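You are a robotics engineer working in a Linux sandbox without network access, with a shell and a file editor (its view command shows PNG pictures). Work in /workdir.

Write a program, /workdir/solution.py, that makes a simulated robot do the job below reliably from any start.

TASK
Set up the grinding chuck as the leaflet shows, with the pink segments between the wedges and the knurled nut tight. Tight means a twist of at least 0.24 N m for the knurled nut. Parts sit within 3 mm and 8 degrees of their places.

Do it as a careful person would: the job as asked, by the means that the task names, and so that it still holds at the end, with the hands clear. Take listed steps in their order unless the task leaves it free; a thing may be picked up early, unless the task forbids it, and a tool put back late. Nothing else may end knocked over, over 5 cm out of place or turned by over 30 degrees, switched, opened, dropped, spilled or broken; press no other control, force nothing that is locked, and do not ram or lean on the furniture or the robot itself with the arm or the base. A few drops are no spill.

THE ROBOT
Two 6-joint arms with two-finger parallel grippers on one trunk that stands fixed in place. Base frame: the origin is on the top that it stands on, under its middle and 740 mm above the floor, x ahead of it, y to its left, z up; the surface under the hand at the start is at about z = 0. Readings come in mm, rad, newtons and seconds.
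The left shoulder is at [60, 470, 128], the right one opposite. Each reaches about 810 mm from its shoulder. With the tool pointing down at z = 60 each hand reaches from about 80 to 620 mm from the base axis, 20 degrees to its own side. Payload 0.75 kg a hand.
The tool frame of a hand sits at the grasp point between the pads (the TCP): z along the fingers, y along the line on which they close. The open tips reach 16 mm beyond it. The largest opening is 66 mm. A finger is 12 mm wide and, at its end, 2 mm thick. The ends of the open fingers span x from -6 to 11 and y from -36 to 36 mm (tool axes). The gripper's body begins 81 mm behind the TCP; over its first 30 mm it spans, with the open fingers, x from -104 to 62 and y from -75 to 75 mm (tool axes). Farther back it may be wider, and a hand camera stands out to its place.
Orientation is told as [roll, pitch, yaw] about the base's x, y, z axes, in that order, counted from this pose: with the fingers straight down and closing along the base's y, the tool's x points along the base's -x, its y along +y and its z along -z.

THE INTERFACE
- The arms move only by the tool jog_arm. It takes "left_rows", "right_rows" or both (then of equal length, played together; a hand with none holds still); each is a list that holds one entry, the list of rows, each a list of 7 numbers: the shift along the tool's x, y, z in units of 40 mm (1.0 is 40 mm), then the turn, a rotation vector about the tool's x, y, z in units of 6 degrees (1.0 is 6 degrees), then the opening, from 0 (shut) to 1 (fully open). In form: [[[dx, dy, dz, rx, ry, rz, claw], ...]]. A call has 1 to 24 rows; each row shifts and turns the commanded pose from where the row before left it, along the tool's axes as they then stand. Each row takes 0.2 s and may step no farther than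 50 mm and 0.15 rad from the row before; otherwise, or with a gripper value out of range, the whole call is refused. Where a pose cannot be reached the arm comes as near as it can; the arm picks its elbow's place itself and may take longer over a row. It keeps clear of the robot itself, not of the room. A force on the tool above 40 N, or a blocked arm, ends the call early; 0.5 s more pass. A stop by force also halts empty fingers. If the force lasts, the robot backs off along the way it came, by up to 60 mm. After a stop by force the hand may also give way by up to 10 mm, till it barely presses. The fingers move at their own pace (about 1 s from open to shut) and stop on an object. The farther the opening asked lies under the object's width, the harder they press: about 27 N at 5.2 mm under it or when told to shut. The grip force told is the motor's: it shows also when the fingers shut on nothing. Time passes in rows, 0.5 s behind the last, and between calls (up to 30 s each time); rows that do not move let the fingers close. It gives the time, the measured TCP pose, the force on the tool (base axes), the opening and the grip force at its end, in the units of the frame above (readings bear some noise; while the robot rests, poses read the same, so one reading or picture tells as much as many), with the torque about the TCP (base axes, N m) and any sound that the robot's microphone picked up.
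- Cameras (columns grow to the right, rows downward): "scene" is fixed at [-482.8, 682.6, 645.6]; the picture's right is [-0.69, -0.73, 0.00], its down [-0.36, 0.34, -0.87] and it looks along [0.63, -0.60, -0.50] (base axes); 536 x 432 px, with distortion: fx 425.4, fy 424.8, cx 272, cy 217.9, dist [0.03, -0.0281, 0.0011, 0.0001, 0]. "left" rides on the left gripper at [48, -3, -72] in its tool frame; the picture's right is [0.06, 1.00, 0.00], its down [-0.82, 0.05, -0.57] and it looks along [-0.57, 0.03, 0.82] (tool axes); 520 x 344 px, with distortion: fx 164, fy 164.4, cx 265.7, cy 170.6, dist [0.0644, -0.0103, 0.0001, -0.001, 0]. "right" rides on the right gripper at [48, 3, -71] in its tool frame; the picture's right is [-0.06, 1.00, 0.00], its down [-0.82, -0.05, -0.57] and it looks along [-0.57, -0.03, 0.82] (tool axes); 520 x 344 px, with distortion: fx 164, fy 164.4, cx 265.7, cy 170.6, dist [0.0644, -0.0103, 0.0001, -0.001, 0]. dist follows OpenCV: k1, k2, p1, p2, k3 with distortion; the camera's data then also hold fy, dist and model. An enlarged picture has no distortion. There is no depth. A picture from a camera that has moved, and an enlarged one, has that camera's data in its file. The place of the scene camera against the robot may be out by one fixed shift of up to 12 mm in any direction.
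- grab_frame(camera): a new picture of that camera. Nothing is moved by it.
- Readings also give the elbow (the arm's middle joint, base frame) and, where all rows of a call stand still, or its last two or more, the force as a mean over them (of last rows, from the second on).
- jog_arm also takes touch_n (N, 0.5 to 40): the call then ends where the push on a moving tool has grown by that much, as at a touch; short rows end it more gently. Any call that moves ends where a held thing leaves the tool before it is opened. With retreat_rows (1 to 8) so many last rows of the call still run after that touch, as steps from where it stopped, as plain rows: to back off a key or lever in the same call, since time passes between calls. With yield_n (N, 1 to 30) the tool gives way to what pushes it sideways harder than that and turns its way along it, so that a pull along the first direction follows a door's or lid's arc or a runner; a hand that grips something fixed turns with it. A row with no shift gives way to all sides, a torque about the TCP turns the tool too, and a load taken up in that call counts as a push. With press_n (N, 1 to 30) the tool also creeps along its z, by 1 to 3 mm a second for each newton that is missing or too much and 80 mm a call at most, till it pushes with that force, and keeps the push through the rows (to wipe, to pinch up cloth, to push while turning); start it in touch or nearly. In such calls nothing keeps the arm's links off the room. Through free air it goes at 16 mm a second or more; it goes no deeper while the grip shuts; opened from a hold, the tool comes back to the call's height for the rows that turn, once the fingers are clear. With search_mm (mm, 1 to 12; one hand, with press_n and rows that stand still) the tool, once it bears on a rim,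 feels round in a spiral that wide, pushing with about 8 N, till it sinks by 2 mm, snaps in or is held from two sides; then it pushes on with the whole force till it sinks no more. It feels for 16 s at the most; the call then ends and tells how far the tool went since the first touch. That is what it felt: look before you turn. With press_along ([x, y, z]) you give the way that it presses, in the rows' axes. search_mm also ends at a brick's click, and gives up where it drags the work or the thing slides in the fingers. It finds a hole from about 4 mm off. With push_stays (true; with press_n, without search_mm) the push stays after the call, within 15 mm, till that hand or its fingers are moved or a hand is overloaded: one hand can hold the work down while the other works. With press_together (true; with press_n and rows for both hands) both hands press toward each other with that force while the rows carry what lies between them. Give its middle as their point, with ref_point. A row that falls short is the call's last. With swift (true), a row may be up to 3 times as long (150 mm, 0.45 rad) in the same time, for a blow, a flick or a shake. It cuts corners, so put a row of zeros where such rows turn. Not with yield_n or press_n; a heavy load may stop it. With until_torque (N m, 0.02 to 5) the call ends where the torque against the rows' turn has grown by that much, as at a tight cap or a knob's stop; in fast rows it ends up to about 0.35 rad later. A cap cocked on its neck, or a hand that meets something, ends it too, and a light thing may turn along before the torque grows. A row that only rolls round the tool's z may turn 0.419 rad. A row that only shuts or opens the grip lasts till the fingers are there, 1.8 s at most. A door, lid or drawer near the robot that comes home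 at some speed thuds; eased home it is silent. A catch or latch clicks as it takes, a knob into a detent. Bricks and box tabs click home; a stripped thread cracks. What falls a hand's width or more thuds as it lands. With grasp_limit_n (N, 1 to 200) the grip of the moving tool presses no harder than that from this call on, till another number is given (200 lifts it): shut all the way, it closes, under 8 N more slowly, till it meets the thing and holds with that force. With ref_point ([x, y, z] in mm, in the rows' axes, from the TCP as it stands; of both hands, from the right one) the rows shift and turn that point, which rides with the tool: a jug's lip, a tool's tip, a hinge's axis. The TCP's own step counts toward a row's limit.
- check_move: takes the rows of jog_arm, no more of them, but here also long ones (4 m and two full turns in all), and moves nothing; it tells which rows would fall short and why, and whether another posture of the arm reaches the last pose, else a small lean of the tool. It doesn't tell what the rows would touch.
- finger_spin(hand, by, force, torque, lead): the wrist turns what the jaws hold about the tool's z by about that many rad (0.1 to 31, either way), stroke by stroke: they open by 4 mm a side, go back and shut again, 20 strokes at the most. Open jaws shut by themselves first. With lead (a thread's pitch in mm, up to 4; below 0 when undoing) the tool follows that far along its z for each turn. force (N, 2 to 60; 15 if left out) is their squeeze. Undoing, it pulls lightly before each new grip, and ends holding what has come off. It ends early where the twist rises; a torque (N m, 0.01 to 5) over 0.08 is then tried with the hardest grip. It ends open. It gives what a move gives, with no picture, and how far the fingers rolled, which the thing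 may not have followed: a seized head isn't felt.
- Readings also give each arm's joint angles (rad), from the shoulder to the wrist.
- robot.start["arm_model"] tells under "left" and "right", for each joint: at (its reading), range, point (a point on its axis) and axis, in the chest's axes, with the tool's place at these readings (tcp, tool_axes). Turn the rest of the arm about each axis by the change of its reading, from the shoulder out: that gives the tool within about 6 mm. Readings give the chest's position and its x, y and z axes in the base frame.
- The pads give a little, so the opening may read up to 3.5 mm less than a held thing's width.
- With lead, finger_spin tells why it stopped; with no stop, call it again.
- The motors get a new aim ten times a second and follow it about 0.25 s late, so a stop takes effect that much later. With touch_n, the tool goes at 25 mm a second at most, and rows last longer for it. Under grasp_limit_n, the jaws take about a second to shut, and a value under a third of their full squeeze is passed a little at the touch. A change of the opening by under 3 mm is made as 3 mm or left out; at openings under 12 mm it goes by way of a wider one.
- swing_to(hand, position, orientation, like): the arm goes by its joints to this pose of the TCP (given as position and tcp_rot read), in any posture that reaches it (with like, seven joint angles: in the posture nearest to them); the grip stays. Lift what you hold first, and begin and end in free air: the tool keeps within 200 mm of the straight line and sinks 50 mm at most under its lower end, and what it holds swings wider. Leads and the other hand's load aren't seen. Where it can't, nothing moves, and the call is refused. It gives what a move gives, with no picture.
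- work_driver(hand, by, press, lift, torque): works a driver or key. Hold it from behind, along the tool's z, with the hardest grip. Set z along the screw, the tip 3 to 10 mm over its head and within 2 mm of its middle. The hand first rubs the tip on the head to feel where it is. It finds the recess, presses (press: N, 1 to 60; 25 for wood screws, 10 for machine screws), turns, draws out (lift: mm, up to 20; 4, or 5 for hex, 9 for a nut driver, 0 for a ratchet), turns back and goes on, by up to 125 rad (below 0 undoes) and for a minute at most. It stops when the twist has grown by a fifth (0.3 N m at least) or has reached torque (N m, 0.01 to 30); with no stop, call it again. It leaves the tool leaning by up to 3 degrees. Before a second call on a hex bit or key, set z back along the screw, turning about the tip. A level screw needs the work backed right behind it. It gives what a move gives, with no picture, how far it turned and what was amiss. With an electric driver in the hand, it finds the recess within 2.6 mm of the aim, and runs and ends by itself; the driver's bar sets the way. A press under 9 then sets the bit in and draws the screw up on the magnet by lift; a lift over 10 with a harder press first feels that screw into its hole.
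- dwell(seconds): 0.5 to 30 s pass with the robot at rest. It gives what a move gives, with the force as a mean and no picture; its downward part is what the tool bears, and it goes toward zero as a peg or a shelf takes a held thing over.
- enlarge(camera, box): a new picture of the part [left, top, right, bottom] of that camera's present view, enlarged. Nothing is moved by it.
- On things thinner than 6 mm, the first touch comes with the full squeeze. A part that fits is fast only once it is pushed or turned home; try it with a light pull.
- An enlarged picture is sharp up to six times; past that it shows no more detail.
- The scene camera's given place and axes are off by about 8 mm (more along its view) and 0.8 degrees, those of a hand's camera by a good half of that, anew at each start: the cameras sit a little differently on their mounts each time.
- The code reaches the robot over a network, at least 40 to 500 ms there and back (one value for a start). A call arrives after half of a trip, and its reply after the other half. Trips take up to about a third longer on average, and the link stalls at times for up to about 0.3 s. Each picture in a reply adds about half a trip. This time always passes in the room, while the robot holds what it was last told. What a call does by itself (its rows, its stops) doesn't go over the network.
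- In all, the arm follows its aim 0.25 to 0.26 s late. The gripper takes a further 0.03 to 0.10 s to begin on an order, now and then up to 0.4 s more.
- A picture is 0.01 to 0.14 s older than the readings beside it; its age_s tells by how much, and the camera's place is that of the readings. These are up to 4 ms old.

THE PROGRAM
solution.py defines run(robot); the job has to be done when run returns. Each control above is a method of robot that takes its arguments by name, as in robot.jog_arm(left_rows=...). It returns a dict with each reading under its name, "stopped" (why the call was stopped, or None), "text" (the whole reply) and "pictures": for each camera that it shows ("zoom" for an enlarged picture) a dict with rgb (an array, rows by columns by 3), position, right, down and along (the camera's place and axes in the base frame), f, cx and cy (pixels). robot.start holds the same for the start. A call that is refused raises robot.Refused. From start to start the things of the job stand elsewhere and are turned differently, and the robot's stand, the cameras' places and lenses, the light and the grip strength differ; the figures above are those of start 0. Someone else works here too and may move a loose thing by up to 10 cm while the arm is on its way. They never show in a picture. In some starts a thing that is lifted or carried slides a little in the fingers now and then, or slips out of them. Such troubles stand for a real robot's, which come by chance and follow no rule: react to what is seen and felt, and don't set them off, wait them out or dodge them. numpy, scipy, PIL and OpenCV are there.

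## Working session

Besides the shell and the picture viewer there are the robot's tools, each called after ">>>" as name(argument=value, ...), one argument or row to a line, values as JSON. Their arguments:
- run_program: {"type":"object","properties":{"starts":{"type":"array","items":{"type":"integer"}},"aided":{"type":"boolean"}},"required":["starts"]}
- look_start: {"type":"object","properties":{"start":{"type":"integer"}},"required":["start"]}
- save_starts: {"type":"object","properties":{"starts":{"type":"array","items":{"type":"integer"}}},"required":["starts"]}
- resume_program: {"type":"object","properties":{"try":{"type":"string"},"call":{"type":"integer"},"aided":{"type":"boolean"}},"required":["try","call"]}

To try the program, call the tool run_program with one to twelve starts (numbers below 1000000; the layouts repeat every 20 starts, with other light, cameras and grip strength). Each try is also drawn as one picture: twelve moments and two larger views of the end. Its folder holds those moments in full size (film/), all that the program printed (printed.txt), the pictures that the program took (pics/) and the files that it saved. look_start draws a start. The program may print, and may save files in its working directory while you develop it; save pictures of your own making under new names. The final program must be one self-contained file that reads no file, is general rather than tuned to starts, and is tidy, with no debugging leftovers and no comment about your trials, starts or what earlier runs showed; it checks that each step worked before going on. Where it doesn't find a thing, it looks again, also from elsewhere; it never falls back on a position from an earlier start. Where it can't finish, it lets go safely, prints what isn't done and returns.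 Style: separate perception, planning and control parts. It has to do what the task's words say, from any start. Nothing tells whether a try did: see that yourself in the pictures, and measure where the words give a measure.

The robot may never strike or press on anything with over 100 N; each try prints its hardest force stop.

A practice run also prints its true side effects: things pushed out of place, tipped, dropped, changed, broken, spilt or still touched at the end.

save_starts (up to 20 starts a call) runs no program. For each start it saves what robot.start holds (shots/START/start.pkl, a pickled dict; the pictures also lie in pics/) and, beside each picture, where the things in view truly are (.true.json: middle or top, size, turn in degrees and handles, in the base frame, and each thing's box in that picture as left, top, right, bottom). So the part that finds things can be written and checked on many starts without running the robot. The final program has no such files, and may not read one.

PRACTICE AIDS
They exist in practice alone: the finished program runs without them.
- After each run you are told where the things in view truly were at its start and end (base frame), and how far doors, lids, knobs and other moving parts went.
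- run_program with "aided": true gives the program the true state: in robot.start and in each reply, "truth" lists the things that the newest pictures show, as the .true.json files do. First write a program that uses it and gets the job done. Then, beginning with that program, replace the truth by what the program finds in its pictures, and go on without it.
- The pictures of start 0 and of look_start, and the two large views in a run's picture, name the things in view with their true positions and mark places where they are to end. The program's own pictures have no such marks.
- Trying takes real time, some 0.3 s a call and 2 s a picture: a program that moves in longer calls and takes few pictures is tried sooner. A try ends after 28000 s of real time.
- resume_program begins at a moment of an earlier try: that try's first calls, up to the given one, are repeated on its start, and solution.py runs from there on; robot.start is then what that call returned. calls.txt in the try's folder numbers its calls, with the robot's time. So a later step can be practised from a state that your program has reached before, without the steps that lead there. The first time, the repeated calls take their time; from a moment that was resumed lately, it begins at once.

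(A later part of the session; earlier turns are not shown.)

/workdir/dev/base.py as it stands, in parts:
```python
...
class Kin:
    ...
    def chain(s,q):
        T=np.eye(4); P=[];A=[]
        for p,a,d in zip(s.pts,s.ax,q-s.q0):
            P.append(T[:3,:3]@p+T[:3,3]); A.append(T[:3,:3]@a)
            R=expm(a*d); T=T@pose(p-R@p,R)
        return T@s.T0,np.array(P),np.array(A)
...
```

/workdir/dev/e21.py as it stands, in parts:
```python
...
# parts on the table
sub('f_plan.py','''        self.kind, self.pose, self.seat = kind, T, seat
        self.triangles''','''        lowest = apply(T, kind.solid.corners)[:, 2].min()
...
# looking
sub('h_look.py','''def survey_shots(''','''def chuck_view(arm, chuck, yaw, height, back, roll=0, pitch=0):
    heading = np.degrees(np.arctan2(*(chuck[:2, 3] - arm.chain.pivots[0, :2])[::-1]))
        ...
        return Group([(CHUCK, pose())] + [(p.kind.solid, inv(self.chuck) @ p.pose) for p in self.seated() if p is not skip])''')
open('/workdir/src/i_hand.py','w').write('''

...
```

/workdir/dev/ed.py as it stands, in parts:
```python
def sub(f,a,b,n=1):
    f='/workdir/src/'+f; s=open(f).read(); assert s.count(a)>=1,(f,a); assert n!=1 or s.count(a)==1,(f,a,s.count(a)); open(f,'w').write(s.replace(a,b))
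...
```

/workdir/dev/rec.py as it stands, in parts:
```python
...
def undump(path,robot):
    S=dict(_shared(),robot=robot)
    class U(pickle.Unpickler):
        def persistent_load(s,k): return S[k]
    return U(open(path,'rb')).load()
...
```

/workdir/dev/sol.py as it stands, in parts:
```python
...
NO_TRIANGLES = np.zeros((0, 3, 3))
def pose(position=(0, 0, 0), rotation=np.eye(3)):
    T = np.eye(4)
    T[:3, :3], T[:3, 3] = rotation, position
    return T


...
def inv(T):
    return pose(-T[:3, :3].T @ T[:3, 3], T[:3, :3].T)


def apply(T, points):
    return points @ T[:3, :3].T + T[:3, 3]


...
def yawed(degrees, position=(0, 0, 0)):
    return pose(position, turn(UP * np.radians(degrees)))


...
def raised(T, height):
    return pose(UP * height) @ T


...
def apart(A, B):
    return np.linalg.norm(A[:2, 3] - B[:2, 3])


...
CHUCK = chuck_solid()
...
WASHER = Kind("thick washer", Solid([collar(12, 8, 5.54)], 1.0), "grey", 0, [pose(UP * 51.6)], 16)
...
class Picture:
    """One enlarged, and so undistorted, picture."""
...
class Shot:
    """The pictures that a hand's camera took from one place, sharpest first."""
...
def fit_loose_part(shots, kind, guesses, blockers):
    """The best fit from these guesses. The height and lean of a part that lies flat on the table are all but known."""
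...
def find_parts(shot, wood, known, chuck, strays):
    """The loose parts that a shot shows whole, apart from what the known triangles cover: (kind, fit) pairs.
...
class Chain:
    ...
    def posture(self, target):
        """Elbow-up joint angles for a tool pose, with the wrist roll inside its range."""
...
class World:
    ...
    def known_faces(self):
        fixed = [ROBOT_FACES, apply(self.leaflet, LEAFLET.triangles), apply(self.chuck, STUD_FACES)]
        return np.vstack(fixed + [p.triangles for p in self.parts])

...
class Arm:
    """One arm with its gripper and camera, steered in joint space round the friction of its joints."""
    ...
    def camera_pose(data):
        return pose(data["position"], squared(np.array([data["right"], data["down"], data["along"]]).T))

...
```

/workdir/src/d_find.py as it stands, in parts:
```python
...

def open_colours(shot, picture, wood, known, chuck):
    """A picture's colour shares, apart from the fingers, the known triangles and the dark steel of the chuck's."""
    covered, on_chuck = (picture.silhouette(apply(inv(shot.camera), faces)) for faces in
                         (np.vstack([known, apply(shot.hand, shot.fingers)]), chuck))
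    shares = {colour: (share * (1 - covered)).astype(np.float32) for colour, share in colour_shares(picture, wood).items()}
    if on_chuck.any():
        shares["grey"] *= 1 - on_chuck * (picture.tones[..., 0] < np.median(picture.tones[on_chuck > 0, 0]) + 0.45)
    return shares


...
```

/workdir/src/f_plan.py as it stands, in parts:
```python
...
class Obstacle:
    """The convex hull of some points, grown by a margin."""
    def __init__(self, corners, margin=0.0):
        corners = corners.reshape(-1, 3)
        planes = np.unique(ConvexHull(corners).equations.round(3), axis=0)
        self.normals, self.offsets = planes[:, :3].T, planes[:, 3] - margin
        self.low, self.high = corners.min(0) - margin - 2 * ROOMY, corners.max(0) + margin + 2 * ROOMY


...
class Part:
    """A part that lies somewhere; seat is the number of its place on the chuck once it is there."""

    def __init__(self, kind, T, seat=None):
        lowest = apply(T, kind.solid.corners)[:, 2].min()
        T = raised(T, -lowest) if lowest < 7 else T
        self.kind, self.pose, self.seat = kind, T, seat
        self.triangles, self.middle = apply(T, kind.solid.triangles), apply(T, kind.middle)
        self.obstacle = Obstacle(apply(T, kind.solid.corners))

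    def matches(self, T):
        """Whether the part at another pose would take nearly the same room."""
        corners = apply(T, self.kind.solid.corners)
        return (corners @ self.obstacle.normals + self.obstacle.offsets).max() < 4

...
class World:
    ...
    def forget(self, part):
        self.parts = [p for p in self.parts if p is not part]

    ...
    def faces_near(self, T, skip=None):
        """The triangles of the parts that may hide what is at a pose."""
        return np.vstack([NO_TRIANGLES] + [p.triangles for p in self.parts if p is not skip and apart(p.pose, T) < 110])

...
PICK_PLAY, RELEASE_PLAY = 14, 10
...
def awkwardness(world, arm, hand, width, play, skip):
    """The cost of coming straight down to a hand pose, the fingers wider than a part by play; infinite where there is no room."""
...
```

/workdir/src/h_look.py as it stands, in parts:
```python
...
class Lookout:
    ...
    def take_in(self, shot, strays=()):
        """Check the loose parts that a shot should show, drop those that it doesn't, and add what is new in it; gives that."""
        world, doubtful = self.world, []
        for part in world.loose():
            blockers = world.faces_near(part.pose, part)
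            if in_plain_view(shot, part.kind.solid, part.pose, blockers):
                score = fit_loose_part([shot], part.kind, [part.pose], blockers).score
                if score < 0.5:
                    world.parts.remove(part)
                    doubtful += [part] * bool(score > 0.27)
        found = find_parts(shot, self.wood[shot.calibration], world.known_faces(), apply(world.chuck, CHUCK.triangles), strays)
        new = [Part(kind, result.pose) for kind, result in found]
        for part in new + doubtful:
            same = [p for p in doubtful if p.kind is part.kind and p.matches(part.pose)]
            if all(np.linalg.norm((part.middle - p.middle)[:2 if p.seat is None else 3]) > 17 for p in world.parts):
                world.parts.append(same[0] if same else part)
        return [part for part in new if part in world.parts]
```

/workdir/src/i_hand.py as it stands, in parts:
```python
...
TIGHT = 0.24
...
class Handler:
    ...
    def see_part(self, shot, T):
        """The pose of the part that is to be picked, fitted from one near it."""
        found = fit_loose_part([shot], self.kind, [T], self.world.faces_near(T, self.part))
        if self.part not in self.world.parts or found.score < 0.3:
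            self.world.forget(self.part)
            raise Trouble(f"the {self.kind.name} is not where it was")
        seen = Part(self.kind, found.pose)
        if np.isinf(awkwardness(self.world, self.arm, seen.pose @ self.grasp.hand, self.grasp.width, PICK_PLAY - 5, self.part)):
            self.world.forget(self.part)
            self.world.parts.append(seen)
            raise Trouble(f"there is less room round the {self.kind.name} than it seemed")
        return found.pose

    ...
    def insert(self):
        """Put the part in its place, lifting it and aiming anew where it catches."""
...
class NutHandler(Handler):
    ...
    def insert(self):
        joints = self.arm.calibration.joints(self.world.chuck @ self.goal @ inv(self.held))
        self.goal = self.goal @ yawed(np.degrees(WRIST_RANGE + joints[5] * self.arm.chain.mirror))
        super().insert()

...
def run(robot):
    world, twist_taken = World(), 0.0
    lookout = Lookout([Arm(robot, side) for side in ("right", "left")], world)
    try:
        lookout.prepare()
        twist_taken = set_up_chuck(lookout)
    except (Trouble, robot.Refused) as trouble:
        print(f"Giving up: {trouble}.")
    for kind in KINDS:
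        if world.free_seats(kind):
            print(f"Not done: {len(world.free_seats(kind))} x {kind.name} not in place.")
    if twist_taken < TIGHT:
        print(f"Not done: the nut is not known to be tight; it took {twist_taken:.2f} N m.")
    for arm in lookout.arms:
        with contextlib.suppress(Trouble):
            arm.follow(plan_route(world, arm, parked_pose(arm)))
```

>>> run_program(
  starts=[60189],
  aided=true,
)

```text
start 60189: the program ran to its end; ended at 1304 s after 770 calls; force stops 0; side effects: none; picture: runs/057_start60189/film.png
truly, at the start (base frame, mm): steel wedge middle [60.0, -152.0, 11.0], turned 92.0 degrees; grinding segment middle [4.0, 124.0, 32.0], turned 27.0 degrees; steel wedge middle [22.0, -202.0, 11.0], turned 6.0 degrees; grinding segment middle [18.0, 222.0, 32.0], turned 8.0 degrees; steel wedge middle [174.0, -337.0, 11.0], turned -3.0 degrees; grinding segment middle [21.0, 325.0, 32.0], turned -1.0 degrees; steel wedge middle [138.0, -156.0, 11.0], turned -48.0 degrees; steel wedge middle [115.0, -208.0, 11.0], turned 14.0 degrees; grinding segment middle [174.0, 120.0, 32.0], turned -3.0 degrees; steel wedge middle [178.0, -242.0, 11.0], turned -43.0 degrees; grinding segment middle [148.0, 332.0, 32.0], turned -24.0 degrees; star clamp middle [274.0, 323.0, 8.0], turned -31.0 degrees; thick washer middle [-12.0, -88.0, 4.0], turned -165.0 degrees; knurled nut middle [217.0, -132.0, 8.0], turned -125.0 degrees
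truly, at the end (base frame, mm): steel wedge middle [113.0, 30.0, 25.0], turned 150.0 degrees; grinding segment middle [106.0, 0.0, 46.0], turned 180.0 degrees; steel wedge middle [165.0, -60.0, 25.0], turned -90.0 degrees; grinding segment middle [135.0, 52.0, 46.0], turned 120.0 degrees; steel wedge middle [165.0, 60.0, 25.0], turned 90.0 degrees; grinding segment middle [195.0, -51.0, 46.0], turned -60.0 degrees; steel wedge middle [113.0, -30.0, 25.0], turned -151.0 degrees; grinding segment middle [135.0, -52.0, 46.0], turned -120.0 degrees; steel wedge middle [217.0, 30.0, 25.0], turned 30.0 degrees; grinding segment middle [195.0, 51.0, 46.0], turned 60.0 degrees; steel wedge middle [217.0, -30.0, 25.0], turned -30.0 degrees; grinding segment middle [225.0, 1.0, 46.0], turned 0.0 degrees; star clamp middle [164.0, 1.0, 44.0], turned -90.0 degrees; knurled nut middle [165.0, 0.0, 67.0], turned -18.0 degrees; leaflet middle [372.0, -10.0, 133.0], turned -92.0 degrees; chuck body middle [165.0, 0.0, 34.0], turned -90.0 degrees
Trying again: the steel wedge is not where it was.
```

```bash
cd /workdir && cp dev/final_v4.py solution.py; d=$(ls -d runs/057_*); grep -n -A14 "== thick" $d/trace.txt | cut -c1-200 | head -70; ls $d | head -60 | tr '\n' ' '
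```

```text
184:602 == thick washer right seat 0 tilt 12 12 width 24 from [-12.4 -91.    4. ] up 1.0 t 1003
185-609  part 0.67 [-1.6  5.   1.5 -0.2  0.4  0.1]
186-612  part 0.73 [-0.4 -0.2 -0.3  0.2 -0.1 -0.4]
187-619  held 0.78 [ 0.1 -0.8 -0.9 -0.6  0.1  0.1] 22.7
188-623  held 0.75 [ 0.1 -0.7 -0.8 -0.7  0.   0.1] 22.7
189-623  aim [ 1.5 -0.5 27.1 -0.1 -0.3  0.4] chuck 0.41 [-1.  -0.3 -0.4 -0.2 -0.1 -0.2]
190-627  held 0.75 [ 0.1 -0.7 -0.8 -0.6  0.   0. ] 22.7
191-627  aim [ 0.1  0.1 25.1  0.2  0.2 -0.2] chuck 0.43 [-1.1 -0.5 -1.  -0.  -0.1 -0.2]
192-632  lower 0.3 [-4.1, -15.9, 0.9]
193-634  held 0.67 [ 0.2 -0.8 -0.9 -0.9 -0.2  0.1] 22.7
194-634  aim [-1.2 -0.3  0.7 -1.4 -0.   0.2] chuck 0.41 [-1.3 -0.5 -1.4 -0.6 -0.2 -0.2]
195-639  seat washer 0 True 0.74 222 [ 0.7  0.8  0.4  0.6 -0.6 -0.3]
196-639 == knurled nut right seat 0 tilt 1 0 width 32 from [ 215.6 -134.1    7.8] up 1.0 t 1069
197-643  part 0.75 [-1.7  0.9 -1.1 -0.3  0.7  0.4]
198-646  part 0.78 [-0.5  0.5 -0.7 -0.2  0.3  1. ]
calls.txt exam_185.pkl exam_96.pkl film film.png log.pkl pics printed.txt sol_used.txt solution.py state_103.pkl state_141.pkl state_175.pkl state_192.pkl state_224.pkl state_260.pkl state_296.pkl state_329.pkl state_372.pkl state_403.pkl state_441.pkl state_474.pkl state_522.pkl state_568.pkl state_602.pkl state_639.pkl state_679.pkl state_end.pkl survey.pkl trace.txt 
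```

View /workdir/v/b.png

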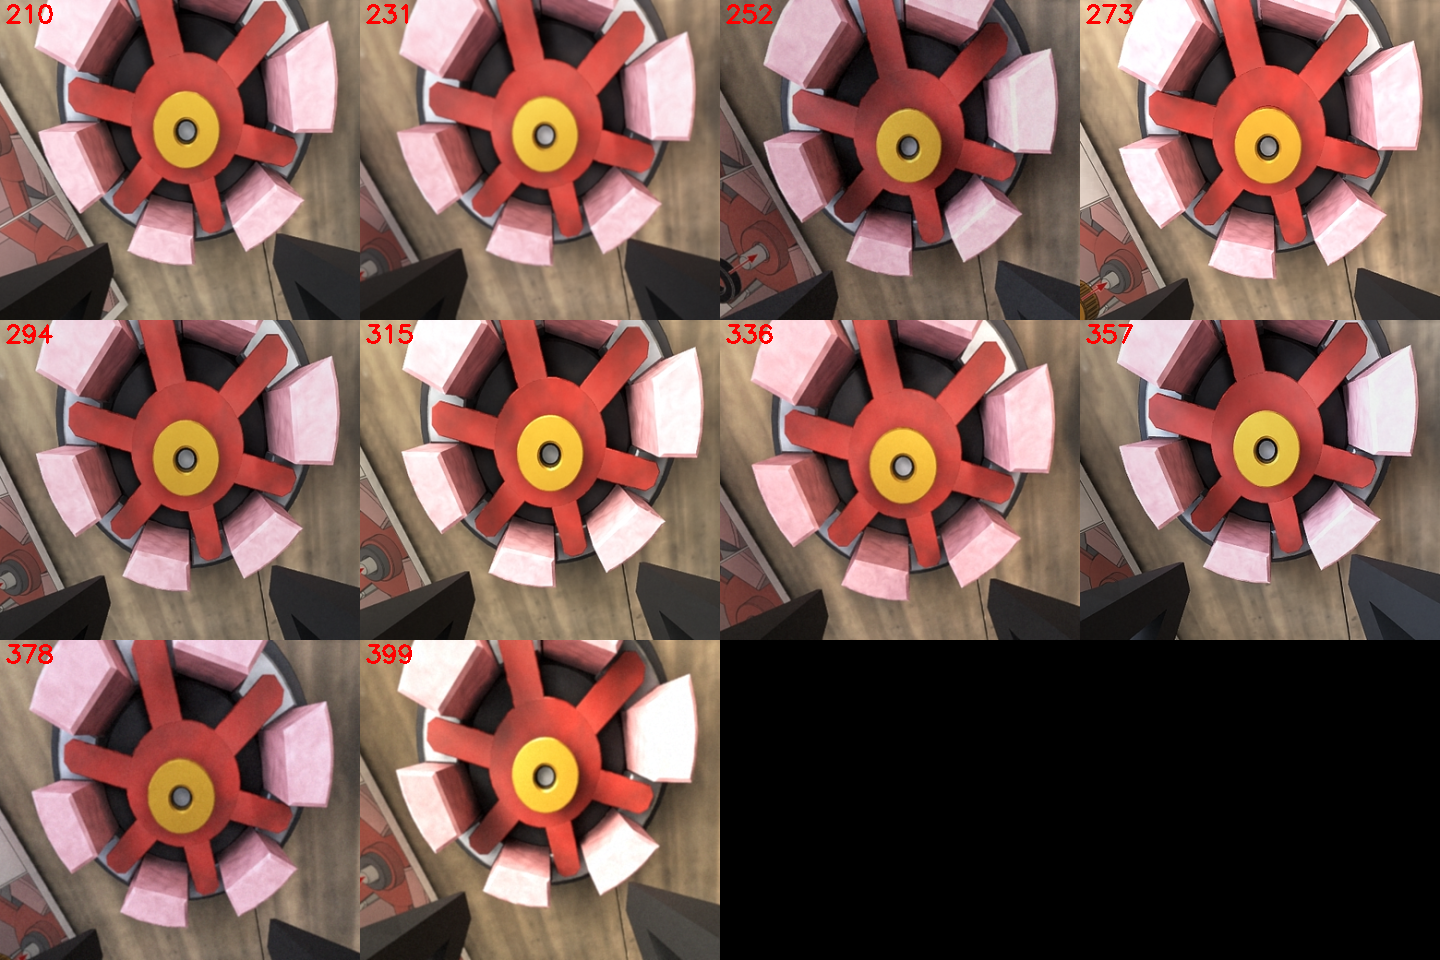

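```bash
cd /workdir/dev && cat > w189.py <<'E'
import sys,json,rec,sol,tr
from sol import *
D=tr.D
h=rec.undump('../runs/057_start60189/state_602.pkl',None); L=h.lookout; arm=h.arm; w=L.world
def shot(ns):
    pics=[]
    for n in ns:
        j=json.load(open(f'../runs/055_start60189/pics/{n:03d}_zoom.json')); j['rgb']=cv2.imread(f'../runs/055_start60189/pics/{n:03d}_zoom.png')[...,::-1].copy(); pics.append(j)
    T=Arm.camera_pose(j)@inv(arm.calibration.nominal_mount); q=arm.chain.posture(T)
    return Shot([Picture(p) for p in pics],q,38,arm.calibration)
true=pose([-12,-88,0])
for ns in ([665,667],[674,675],[678],[681,682],[689,690],[694],[697,698],[705,706],[710,711],[714]):
    s=shot(ns); best=max((fit_loose_part([s],WASHER,[pose([-12+a,-88+b,0])],NO_TRIANGLES) for a in(-5,0,5) for b in(-5,0,5)),key=lambda f:f.score)
    w.parts=[p for p in w.parts if p.kind is not WASHER]
    found=find_parts(s,L.wood[s.calibration],w.known_faces(),apply(w.chuck,CHUCK.triangles),())
    print(ns,'cam',s.camera[:3,3],'best',round(best.score,2),best.pose[:3,3],'found',[(k.name,round(f.score,2),f.pose[:3,3]) for k,f in found])
    if len(ns)==2 and s.camera[2,3]<250:
        for r in (3,5,6,7,8,10):
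            print('   off',r,[round(fit_loose_part([s],WASHER,[pose(best.pose[:3,3]*[1,1,0])@yawed(a)@pose([r,0,0])],NO_TRIANGLES).score,2) for a in range(0,360,45)])
E
OMP_NUM_THREADS=1 timeout 500 python3 w189.py
```

```text
[665, 667] cam [  8.  -70.9 182.5] best 0.68 [-14.  -85.5   0.7] found []
   off 3 [np.float64(0.68), np.float64(0.68), np.float64(0.68), np.float64(0.68), np.float64(0.68), np.float64(0.68), np.float64(0.68), np.float64(0.68)]
   off 5 [np.float64(0.68), np.float64(0.68), np.float64(0.68), np.float64(0.68), np.float64(0.68), np.float64(0.14), np.float64(0.68), np.float64(0.68)]
   off 6 [np.float64(0.17), np.float64(0.17), np.float64(0.68), np.float64(0.68), np.float64(0.22), np.float64(0.14), np.float64(0.14), np.float64(0.68)]
   off 7 [np.float64(0.17), np.float64(0.17), np.float64(0.17), np.float64(0.7), np.float64(0.2), np.float64(0.14), np.float64(0.14), np.float64(0.14)]
   off 8 [np.float64(0.14), np.float64(0.17), np.float64(0.18), np.float64(0.22), np.float64(0.17), np.float64(0.14), np.float64(0.14), np.float64(0.15)]
   off 10 [np.float64(0.15), np.float64(0.17), np.float64(0.17), np.float64(0.23), np.float64(0.17), np.float64(0.14), np.float64(0.15), np.float64(0.16)]
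[674, 675] cam [ 168.  -178.3  323.1] best 0.63 [-12.2 -90.8  -0.3] found [('thick washer', np.float64(0.62), array([-11.9, -91. ,   0.2]))]
[678] cam [ 13.1 -36.9 204.4] best 0.69 [-13.1 -85.8   1.1] found [('thick washer', np.float64(0.69), array([-13.1, -85.8,   1.1]))]
[681, 682] cam [ -3.6 -64.6 179.4] best 0.69 [-14.  -85.9   1. ] found [('thick washer', np.float64(0.69), array([-14. , -85.9,   1. ]))]
   off 3 [np.float64(0.69), np.float64(0.69), np.float64(0.69), np.float64(0.69), np.float64(0.69), np.float64(0.69), np.float64(0.69), np.float64(0.69)]
   off 5 [np.float64(0.69), np.float64(0.69), np.float64(0.69), np.float64(0.69), np.float64(0.69), np.float64(0.2), np.float64(0.14), np.float64(0.69)]
   off 6 [np.float64(0.69), np.float64(0.15), np.float64(0.69), np.float64(0.69), np.float64(0.22), np.float64(0.18), np.float64(0.14), np.float64(0.14)]
   off 7 [np.float64(0.16), np.float64(0.15), np.float64(0.69), np.float64(0.21), np.float64(0.21), np.float64(0.16), np.float64(0.14), np.float64(0.14)]
   off 8 [np.float64(0.16), np.float64(0.15), np.float64(0.16), np.float64(0.21), np.float64(0.21), np.float64(0.15), np.float64(0.14), np.float64(0.14)]
   off 10 [np.float64(0.16), np.float64(0.14), np.float64(0.15), np.float64(0.22), np.float64(0.19), np.float64(0.15), np.float64(0.14), np.float64(0.14)]
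[689, 690] cam [ 168.  -178.4  322.4] best 0.62 [-12.1 -90.3  -0.5] found [('thick washer', np.float64(0.62), array([-11.7, -90.5,   0.1]))]
[694] cam [ 13.9 -38.6 204.8] best 0.69 [-13.4 -85.8   0.9] found [('thick washer', np.float64(0.69), array([-13.4, -85.8,   0.9]))]
[697, 698] cam [  7.8 -71.9 181.6] best 0.68 [-13.9 -85.4   0.8] found []
   off 3 [np.float64(0.68), np.float64(0.68), np.float64(0.68), np.float64(0.68), np.float64(0.68), np.float64(0.68), np.float64(0.68), np.float64(0.68)]
   off 5 [np.float64(0.68), np.float64(0.68), np.float64(0.68), np.float64(0.68), np.float64(0.68), np.float64(0.16), np.float64(0.68), np.float64(0.68)]
   off 6 [np.float64(0.18), np.float64(0.18), np.float64(0.68), np.float64(0.68), np.float64(0.69), np.float64(0.14), np.float64(0.14), np.float64(0.68)]
   off 7 [np.float64(0.17), np.float64(0.17), np.float64(0.17), np.float64(0.68), np.float64(0.19), np.float64(0.14), np.float64(0.15), np.float64(0.15)]
   off 8 [np.float64(0.17), np.float64(0.16), np.float64(0.16), np.float64(0.2), np.float64(0.18), np.float64(0.13), np.float64(0.15), np.float64(0.15)]
   off 10 [np.float64(0.14), np.float64(0.16), np.float64(0.18), np.float64(0.21), np.float64(0.16), np.float64(0.13), np.float64(0.14), np.float64(0.14)]
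[705, 706] cam [ 167.3 -177.7  322.7] best 0.63 [-12.1 -90.5  -0.5] found [('thick washer', np.float64(0.63), array([-11.7, -90.7,   0.2]))]
[710, 711] cam [ -3.6 -63.9 179.4] best 0.67 [-14.  -85.7   1. ] found [('thick washer', np.float64(0.66), array([-14. , -85.7,   1. ]))]
   off 3 [np.float64(0.67), np.float64(0.66), np.float64(0.66), np.float64(0.66), np.float64(0.66), np.float64(0.66), np.float64(0.67), np.float64(0.66)]
   off 5 [np.float64(0.67), np.float64(0.67), np.float64(0.66), np.float64(0.66), np.float64(0.66), np.float64(0.2), np.float64(0.67), np.float64(0.66)]
   off 6 [np.float64(0.67), np.float64(0.16), np.float64(0.66), np.float64(0.66), np.float64(0.2), np.float64(0.17), np.float64(0.14), np.float64(0.67)]
   off 7 [np.float64(0.17), np.float64(0.15), np.float64(0.66), np.float64(0.2), np.float64(0.21), np.float64(0.16), np.float64(0.14), np.float64(0.15)]
   off 8 [np.float64(0.16), np.float64(0.15), np.float64(0.16), np.float64(0.21), np.float64(0.19), np.float64(0.15), np.float64(0.13), np.float64(0.13)]
   off 10 [np.float64(0.16), np.float64(0.15), np.float64(0.14), np.float64(0.23), np.float64(0.19), np.float64(0.15), np.float64(0.13), np.float64(0.15)]
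[714] cam [ -3.4 -59.4 118.7] best 0.71 [-15.1 -85.7   1. ] found []
```

```bash
cd /workdir && cat dev/ed.py && cat > /tmp/e1.py <<'E'
import sys; sys.path.insert(0,'/workdir/dev')
from ed import sub
sub('d_find.py','''def open_colours(''','''def fit_near(shot, kind, T, blockers):
    """The fit of a loose part that is thought to be at T; from another posture it may seem some millimetres off."""
    found = fit_loose_part([shot], kind, [T], blockers)
    if found.score > 0.5:
        return found
    rival = fit_loose_part([shot], kind, [pose(7 * yawed(a)[:3, 0]) @ T for a in range(0, 360, 60)], blockers)
    return rival if rival.score > max(0.55, found.score + 0.15) else found


def open_colours(''')
sub('f_plan.py','''    def __init__(self, kind, T, seat=None):
        lowest = apply(T, kind.solid.corners)[:, 2].min()
        T = raised(T, -lowest) if lowest < 7 else T
        self.kind, self.pose, self.seat = kind, T, seat
        self.triangles, self.middle = apply(T, kind.solid.triangles), apply(T, kind.middle)
        self.obstacle = Obstacle(apply(T, kind.solid.corners))
''','''    def __init__(self, kind, T, seat=None):
        self.kind, self.seat = kind, seat
        self.put(T)

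    def put(self, T):
        solid = self.kind.solid
        lowest = apply(T, solid.corners)[:, 2].min()
        self.pose = raised(T, -lowest) if lowest < 7 else T
        self.triangles, self.middle = apply(self.pose, solid.triangles), apply(self.pose, self.kind.middle)
        self.obstacle = Obstacle(apply(self.pose, solid.corners))
''')
sub('h_look.py','''                score = fit_loose_part([shot], part.kind, [part.pose], blockers).score
                if score < 0.5:
                    world.parts.remove(part)
                    doubtful += [part] * bool(score > 0.27)
''','''                seen = fit_near(shot, part.kind, part.pose, blockers)
                if seen.score < 0.5:
                    world.parts.remove(part)
                    doubtful += [part] * bool(seen.score > 0.27)
                elif apart(seen.pose, part.pose) > 5:
                    part.put(seen.pose)
''')
sub('i_hand.py','''        found = fit_loose_part([shot], self.kind, [T], self.world.faces_near(T, self.part))
''','''        found = fit_near(shot, self.kind, T, self.world.faces_near(T, self.part))
''')
sub('i_hand.py','''        seen = Part(self.kind, found.pose)
        if np.isinf(awkwardness(self.world, self.arm, seen.pose @ self.grasp.hand, self.grasp.width, PICK_PLAY - 5, self.part)):
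            self.world.forget(self.part)
            self.world.parts.append(seen)
            raise''','''        hand = Part(self.kind, found.pose).pose @ self.grasp.hand
        if np.isinf(awkwardness(self.world, self.arm, hand, self.grasp.width, PICK_PLAY - 5, self.part)):
            self.part.put(found.pose)
            raise''')
sub('i_hand.py','''    if twist_taken < TIGHT:
        print(f"Not done: the nut is not known to be tight; it took {twist_taken:.2f} N m.")
''','''    verdict = "The nut is tight" if twist_taken >= TIGHT else "Not done: the nut is not known to be tight"
    print(f"{verdict}; it took {twist_taken:.2f} N m.")
''')
E
python3 /tmp/e1.py && python3 dev/build.py && cd dev && cat >> w189.py <<'E'
print('fit_near')
for ns in ([665,667],[681,682],[697,698]):
    s=shot(ns)
    for r in (5,7,10,13): print(ns,r,[float(round(fit_near(s,WASHER,pose([-14,-85.6,0])@yawed(a)@pose([r,0,0]),NO_TRIANGLES).score,2)) for a in range(0,360,45)])
E
sed -i 's/^for ns in (\[665,667\],\[674,675\].*/for ns in ():/' w189.py; OMP_NUM_THREADS=1 timeout 500 python3 w189.py; cat u6.py
```

```text
def sub(f,a,b,n=1):
    f='/workdir/src/'+f; s=open(f).read(); assert s.count(a)>=1,(f,a); assert n!=1 or s.count(a)==1,(f,a,s.count(a)); open(f,'w').write(s.replace(a,b))
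def cut(f,a,b,new):
    f='/workdir/src/'+f; s=open(f).read(); i=s.index(a); j=s.index(b,i) if b else len(s); open(f,'w').write(s[:i]+new+s[j:])
fit_near
[665, 667] 5 [0.68, 0.68, 0.68, 0.68, 0.68, 0.68, 0.68, 0.68]
[665, 667] 7 [0.68, 0.68, 0.68, 0.68, 0.69, 0.68, 0.68, 0.68]
[665, 667] 10 [0.68, 0.68, 0.68, 0.68, 0.68, 0.68, 0.68, 0.68]
[665, 667] 13 [0.07, 0.13, 0.17, 0.68, 0.16, 0.14, 0.07, 0.08]
[681, 682] 5 [0.69, 0.68, 0.69, 0.69, 0.69, 0.69, 0.69, 0.69]
[681, 682] 7 [0.69, 0.69, 0.69, 0.69, 0.69, 0.69, 0.69, 0.69]
[681, 682] 10 [0.69, 0.69, 0.69, 0.69, 0.69, 0.69, 0.69, 0.69]
[681, 682] 13 [0.69, 0.1, 0.14, 0.19, 0.13, 0.14, 0.08, 0.07]
[697, 698] 5 [0.68, 0.68, 0.68, 0.68, 0.68, 0.68, 0.68, 0.68]
[697, 698] 7 [0.68, 0.68, 0.68, 0.69, 0.69, 0.68, 0.69, 0.68]
[697, 698] 10 [0.69, 0.69, 0.68, 0.68, 0.68, 0.68, 0.68, 0.68]
[697, 698] 13 [0.08, 0.11, 0.16, 0.68, 0.15, 0.13, 0.07, 0.07]
from load import *
# planning on the true layouts
for s in map(int,sys.argv[1:]):
    class R: start=pickle.load(open(f'/workdir/shots/{s}/start.pkl','rb'))
    arms=[Arm(R,x) for x in('right','left')]; w=World(); T=lay.truth(s); P=lambda t:yawed(t['yaw'],[*t['centre'][:2],0])
    w.furnish(yawed(s*7,[165,-50*(s in(8,10)),0]),([P(t)@yawed(90)@pose([-96.5,0,0]) for t in T if t['name']=='leaflet']+[pose([275,0,0])])[0])
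    w.parts=[Part(SH[t['name']],P(t)) for t in T if t['name'] in SH]; out=[]; t0=time.time(); tr=0
    for a in arms: a.joints=a.calibration.joints(hand_down([175,a.sign*330,250],-a.sign*90))
    for kind in KINDS:
        for _ in range(9):
            if not w.loose(kind): break
            try:
                p=plan_transfer(w,arms,kind); a=p.arm; a.gap=p.grasp.width+14; t1=time.time()
                H=p.start@p.grasp.hand; r1=plan_route(w,a,raised(H,max(45,100-H[2,3]))); w.parts.remove(p.part); a.gap=p.grasp.width
                a.joints=a.calibration.joints(raised(H,25)); r2=plan_route(w,a,raised(p.goal@p.grasp.hand,kind.entry+9),apply(inv(p.grasp.hand),kind.solid.points[::4])); tr+=time.time()-t1
            except Trouble as e: out.append(f'FAIL {e} {[(q.pose[:2,3],yaw_of(q.pose)) for q in w.loose(kind)]} {p.seat} {lean_of(p.grasp.hand)}'); break
            w.parts.append(Part(kind,p.goal,p.seat)); a.joints=a.calibration.joints(raised(p.goal@p.grasp.hand,50))
            top=max(a.calibration.hand(q)[2,3] for q in r2)-p.grasp.hand[2,3]
            out.append(f"{kind.name.split()[1][:2]}{p.cost:.0f}"+(f"/t{lean_of(p.grasp.hand):.0f}" if lean_of(p.grasp.hand)>1 else '')+('' if p.seat is not None else 'STAGE')+('E' if p.grasp.cost>13.9 else '')+f"h{top:.0f}")
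    print(s,' '.join(out),round(time.time()-t0,1),round(tr,1))
```

```bash
cd /workdir && rm -rf runs/055_*/pics runs/056_*/pics runs/057_*/pics; cp dev/sol.py solution.py && cp dev/sol.py dev/final_v5.py
```

```text
(no output)
```

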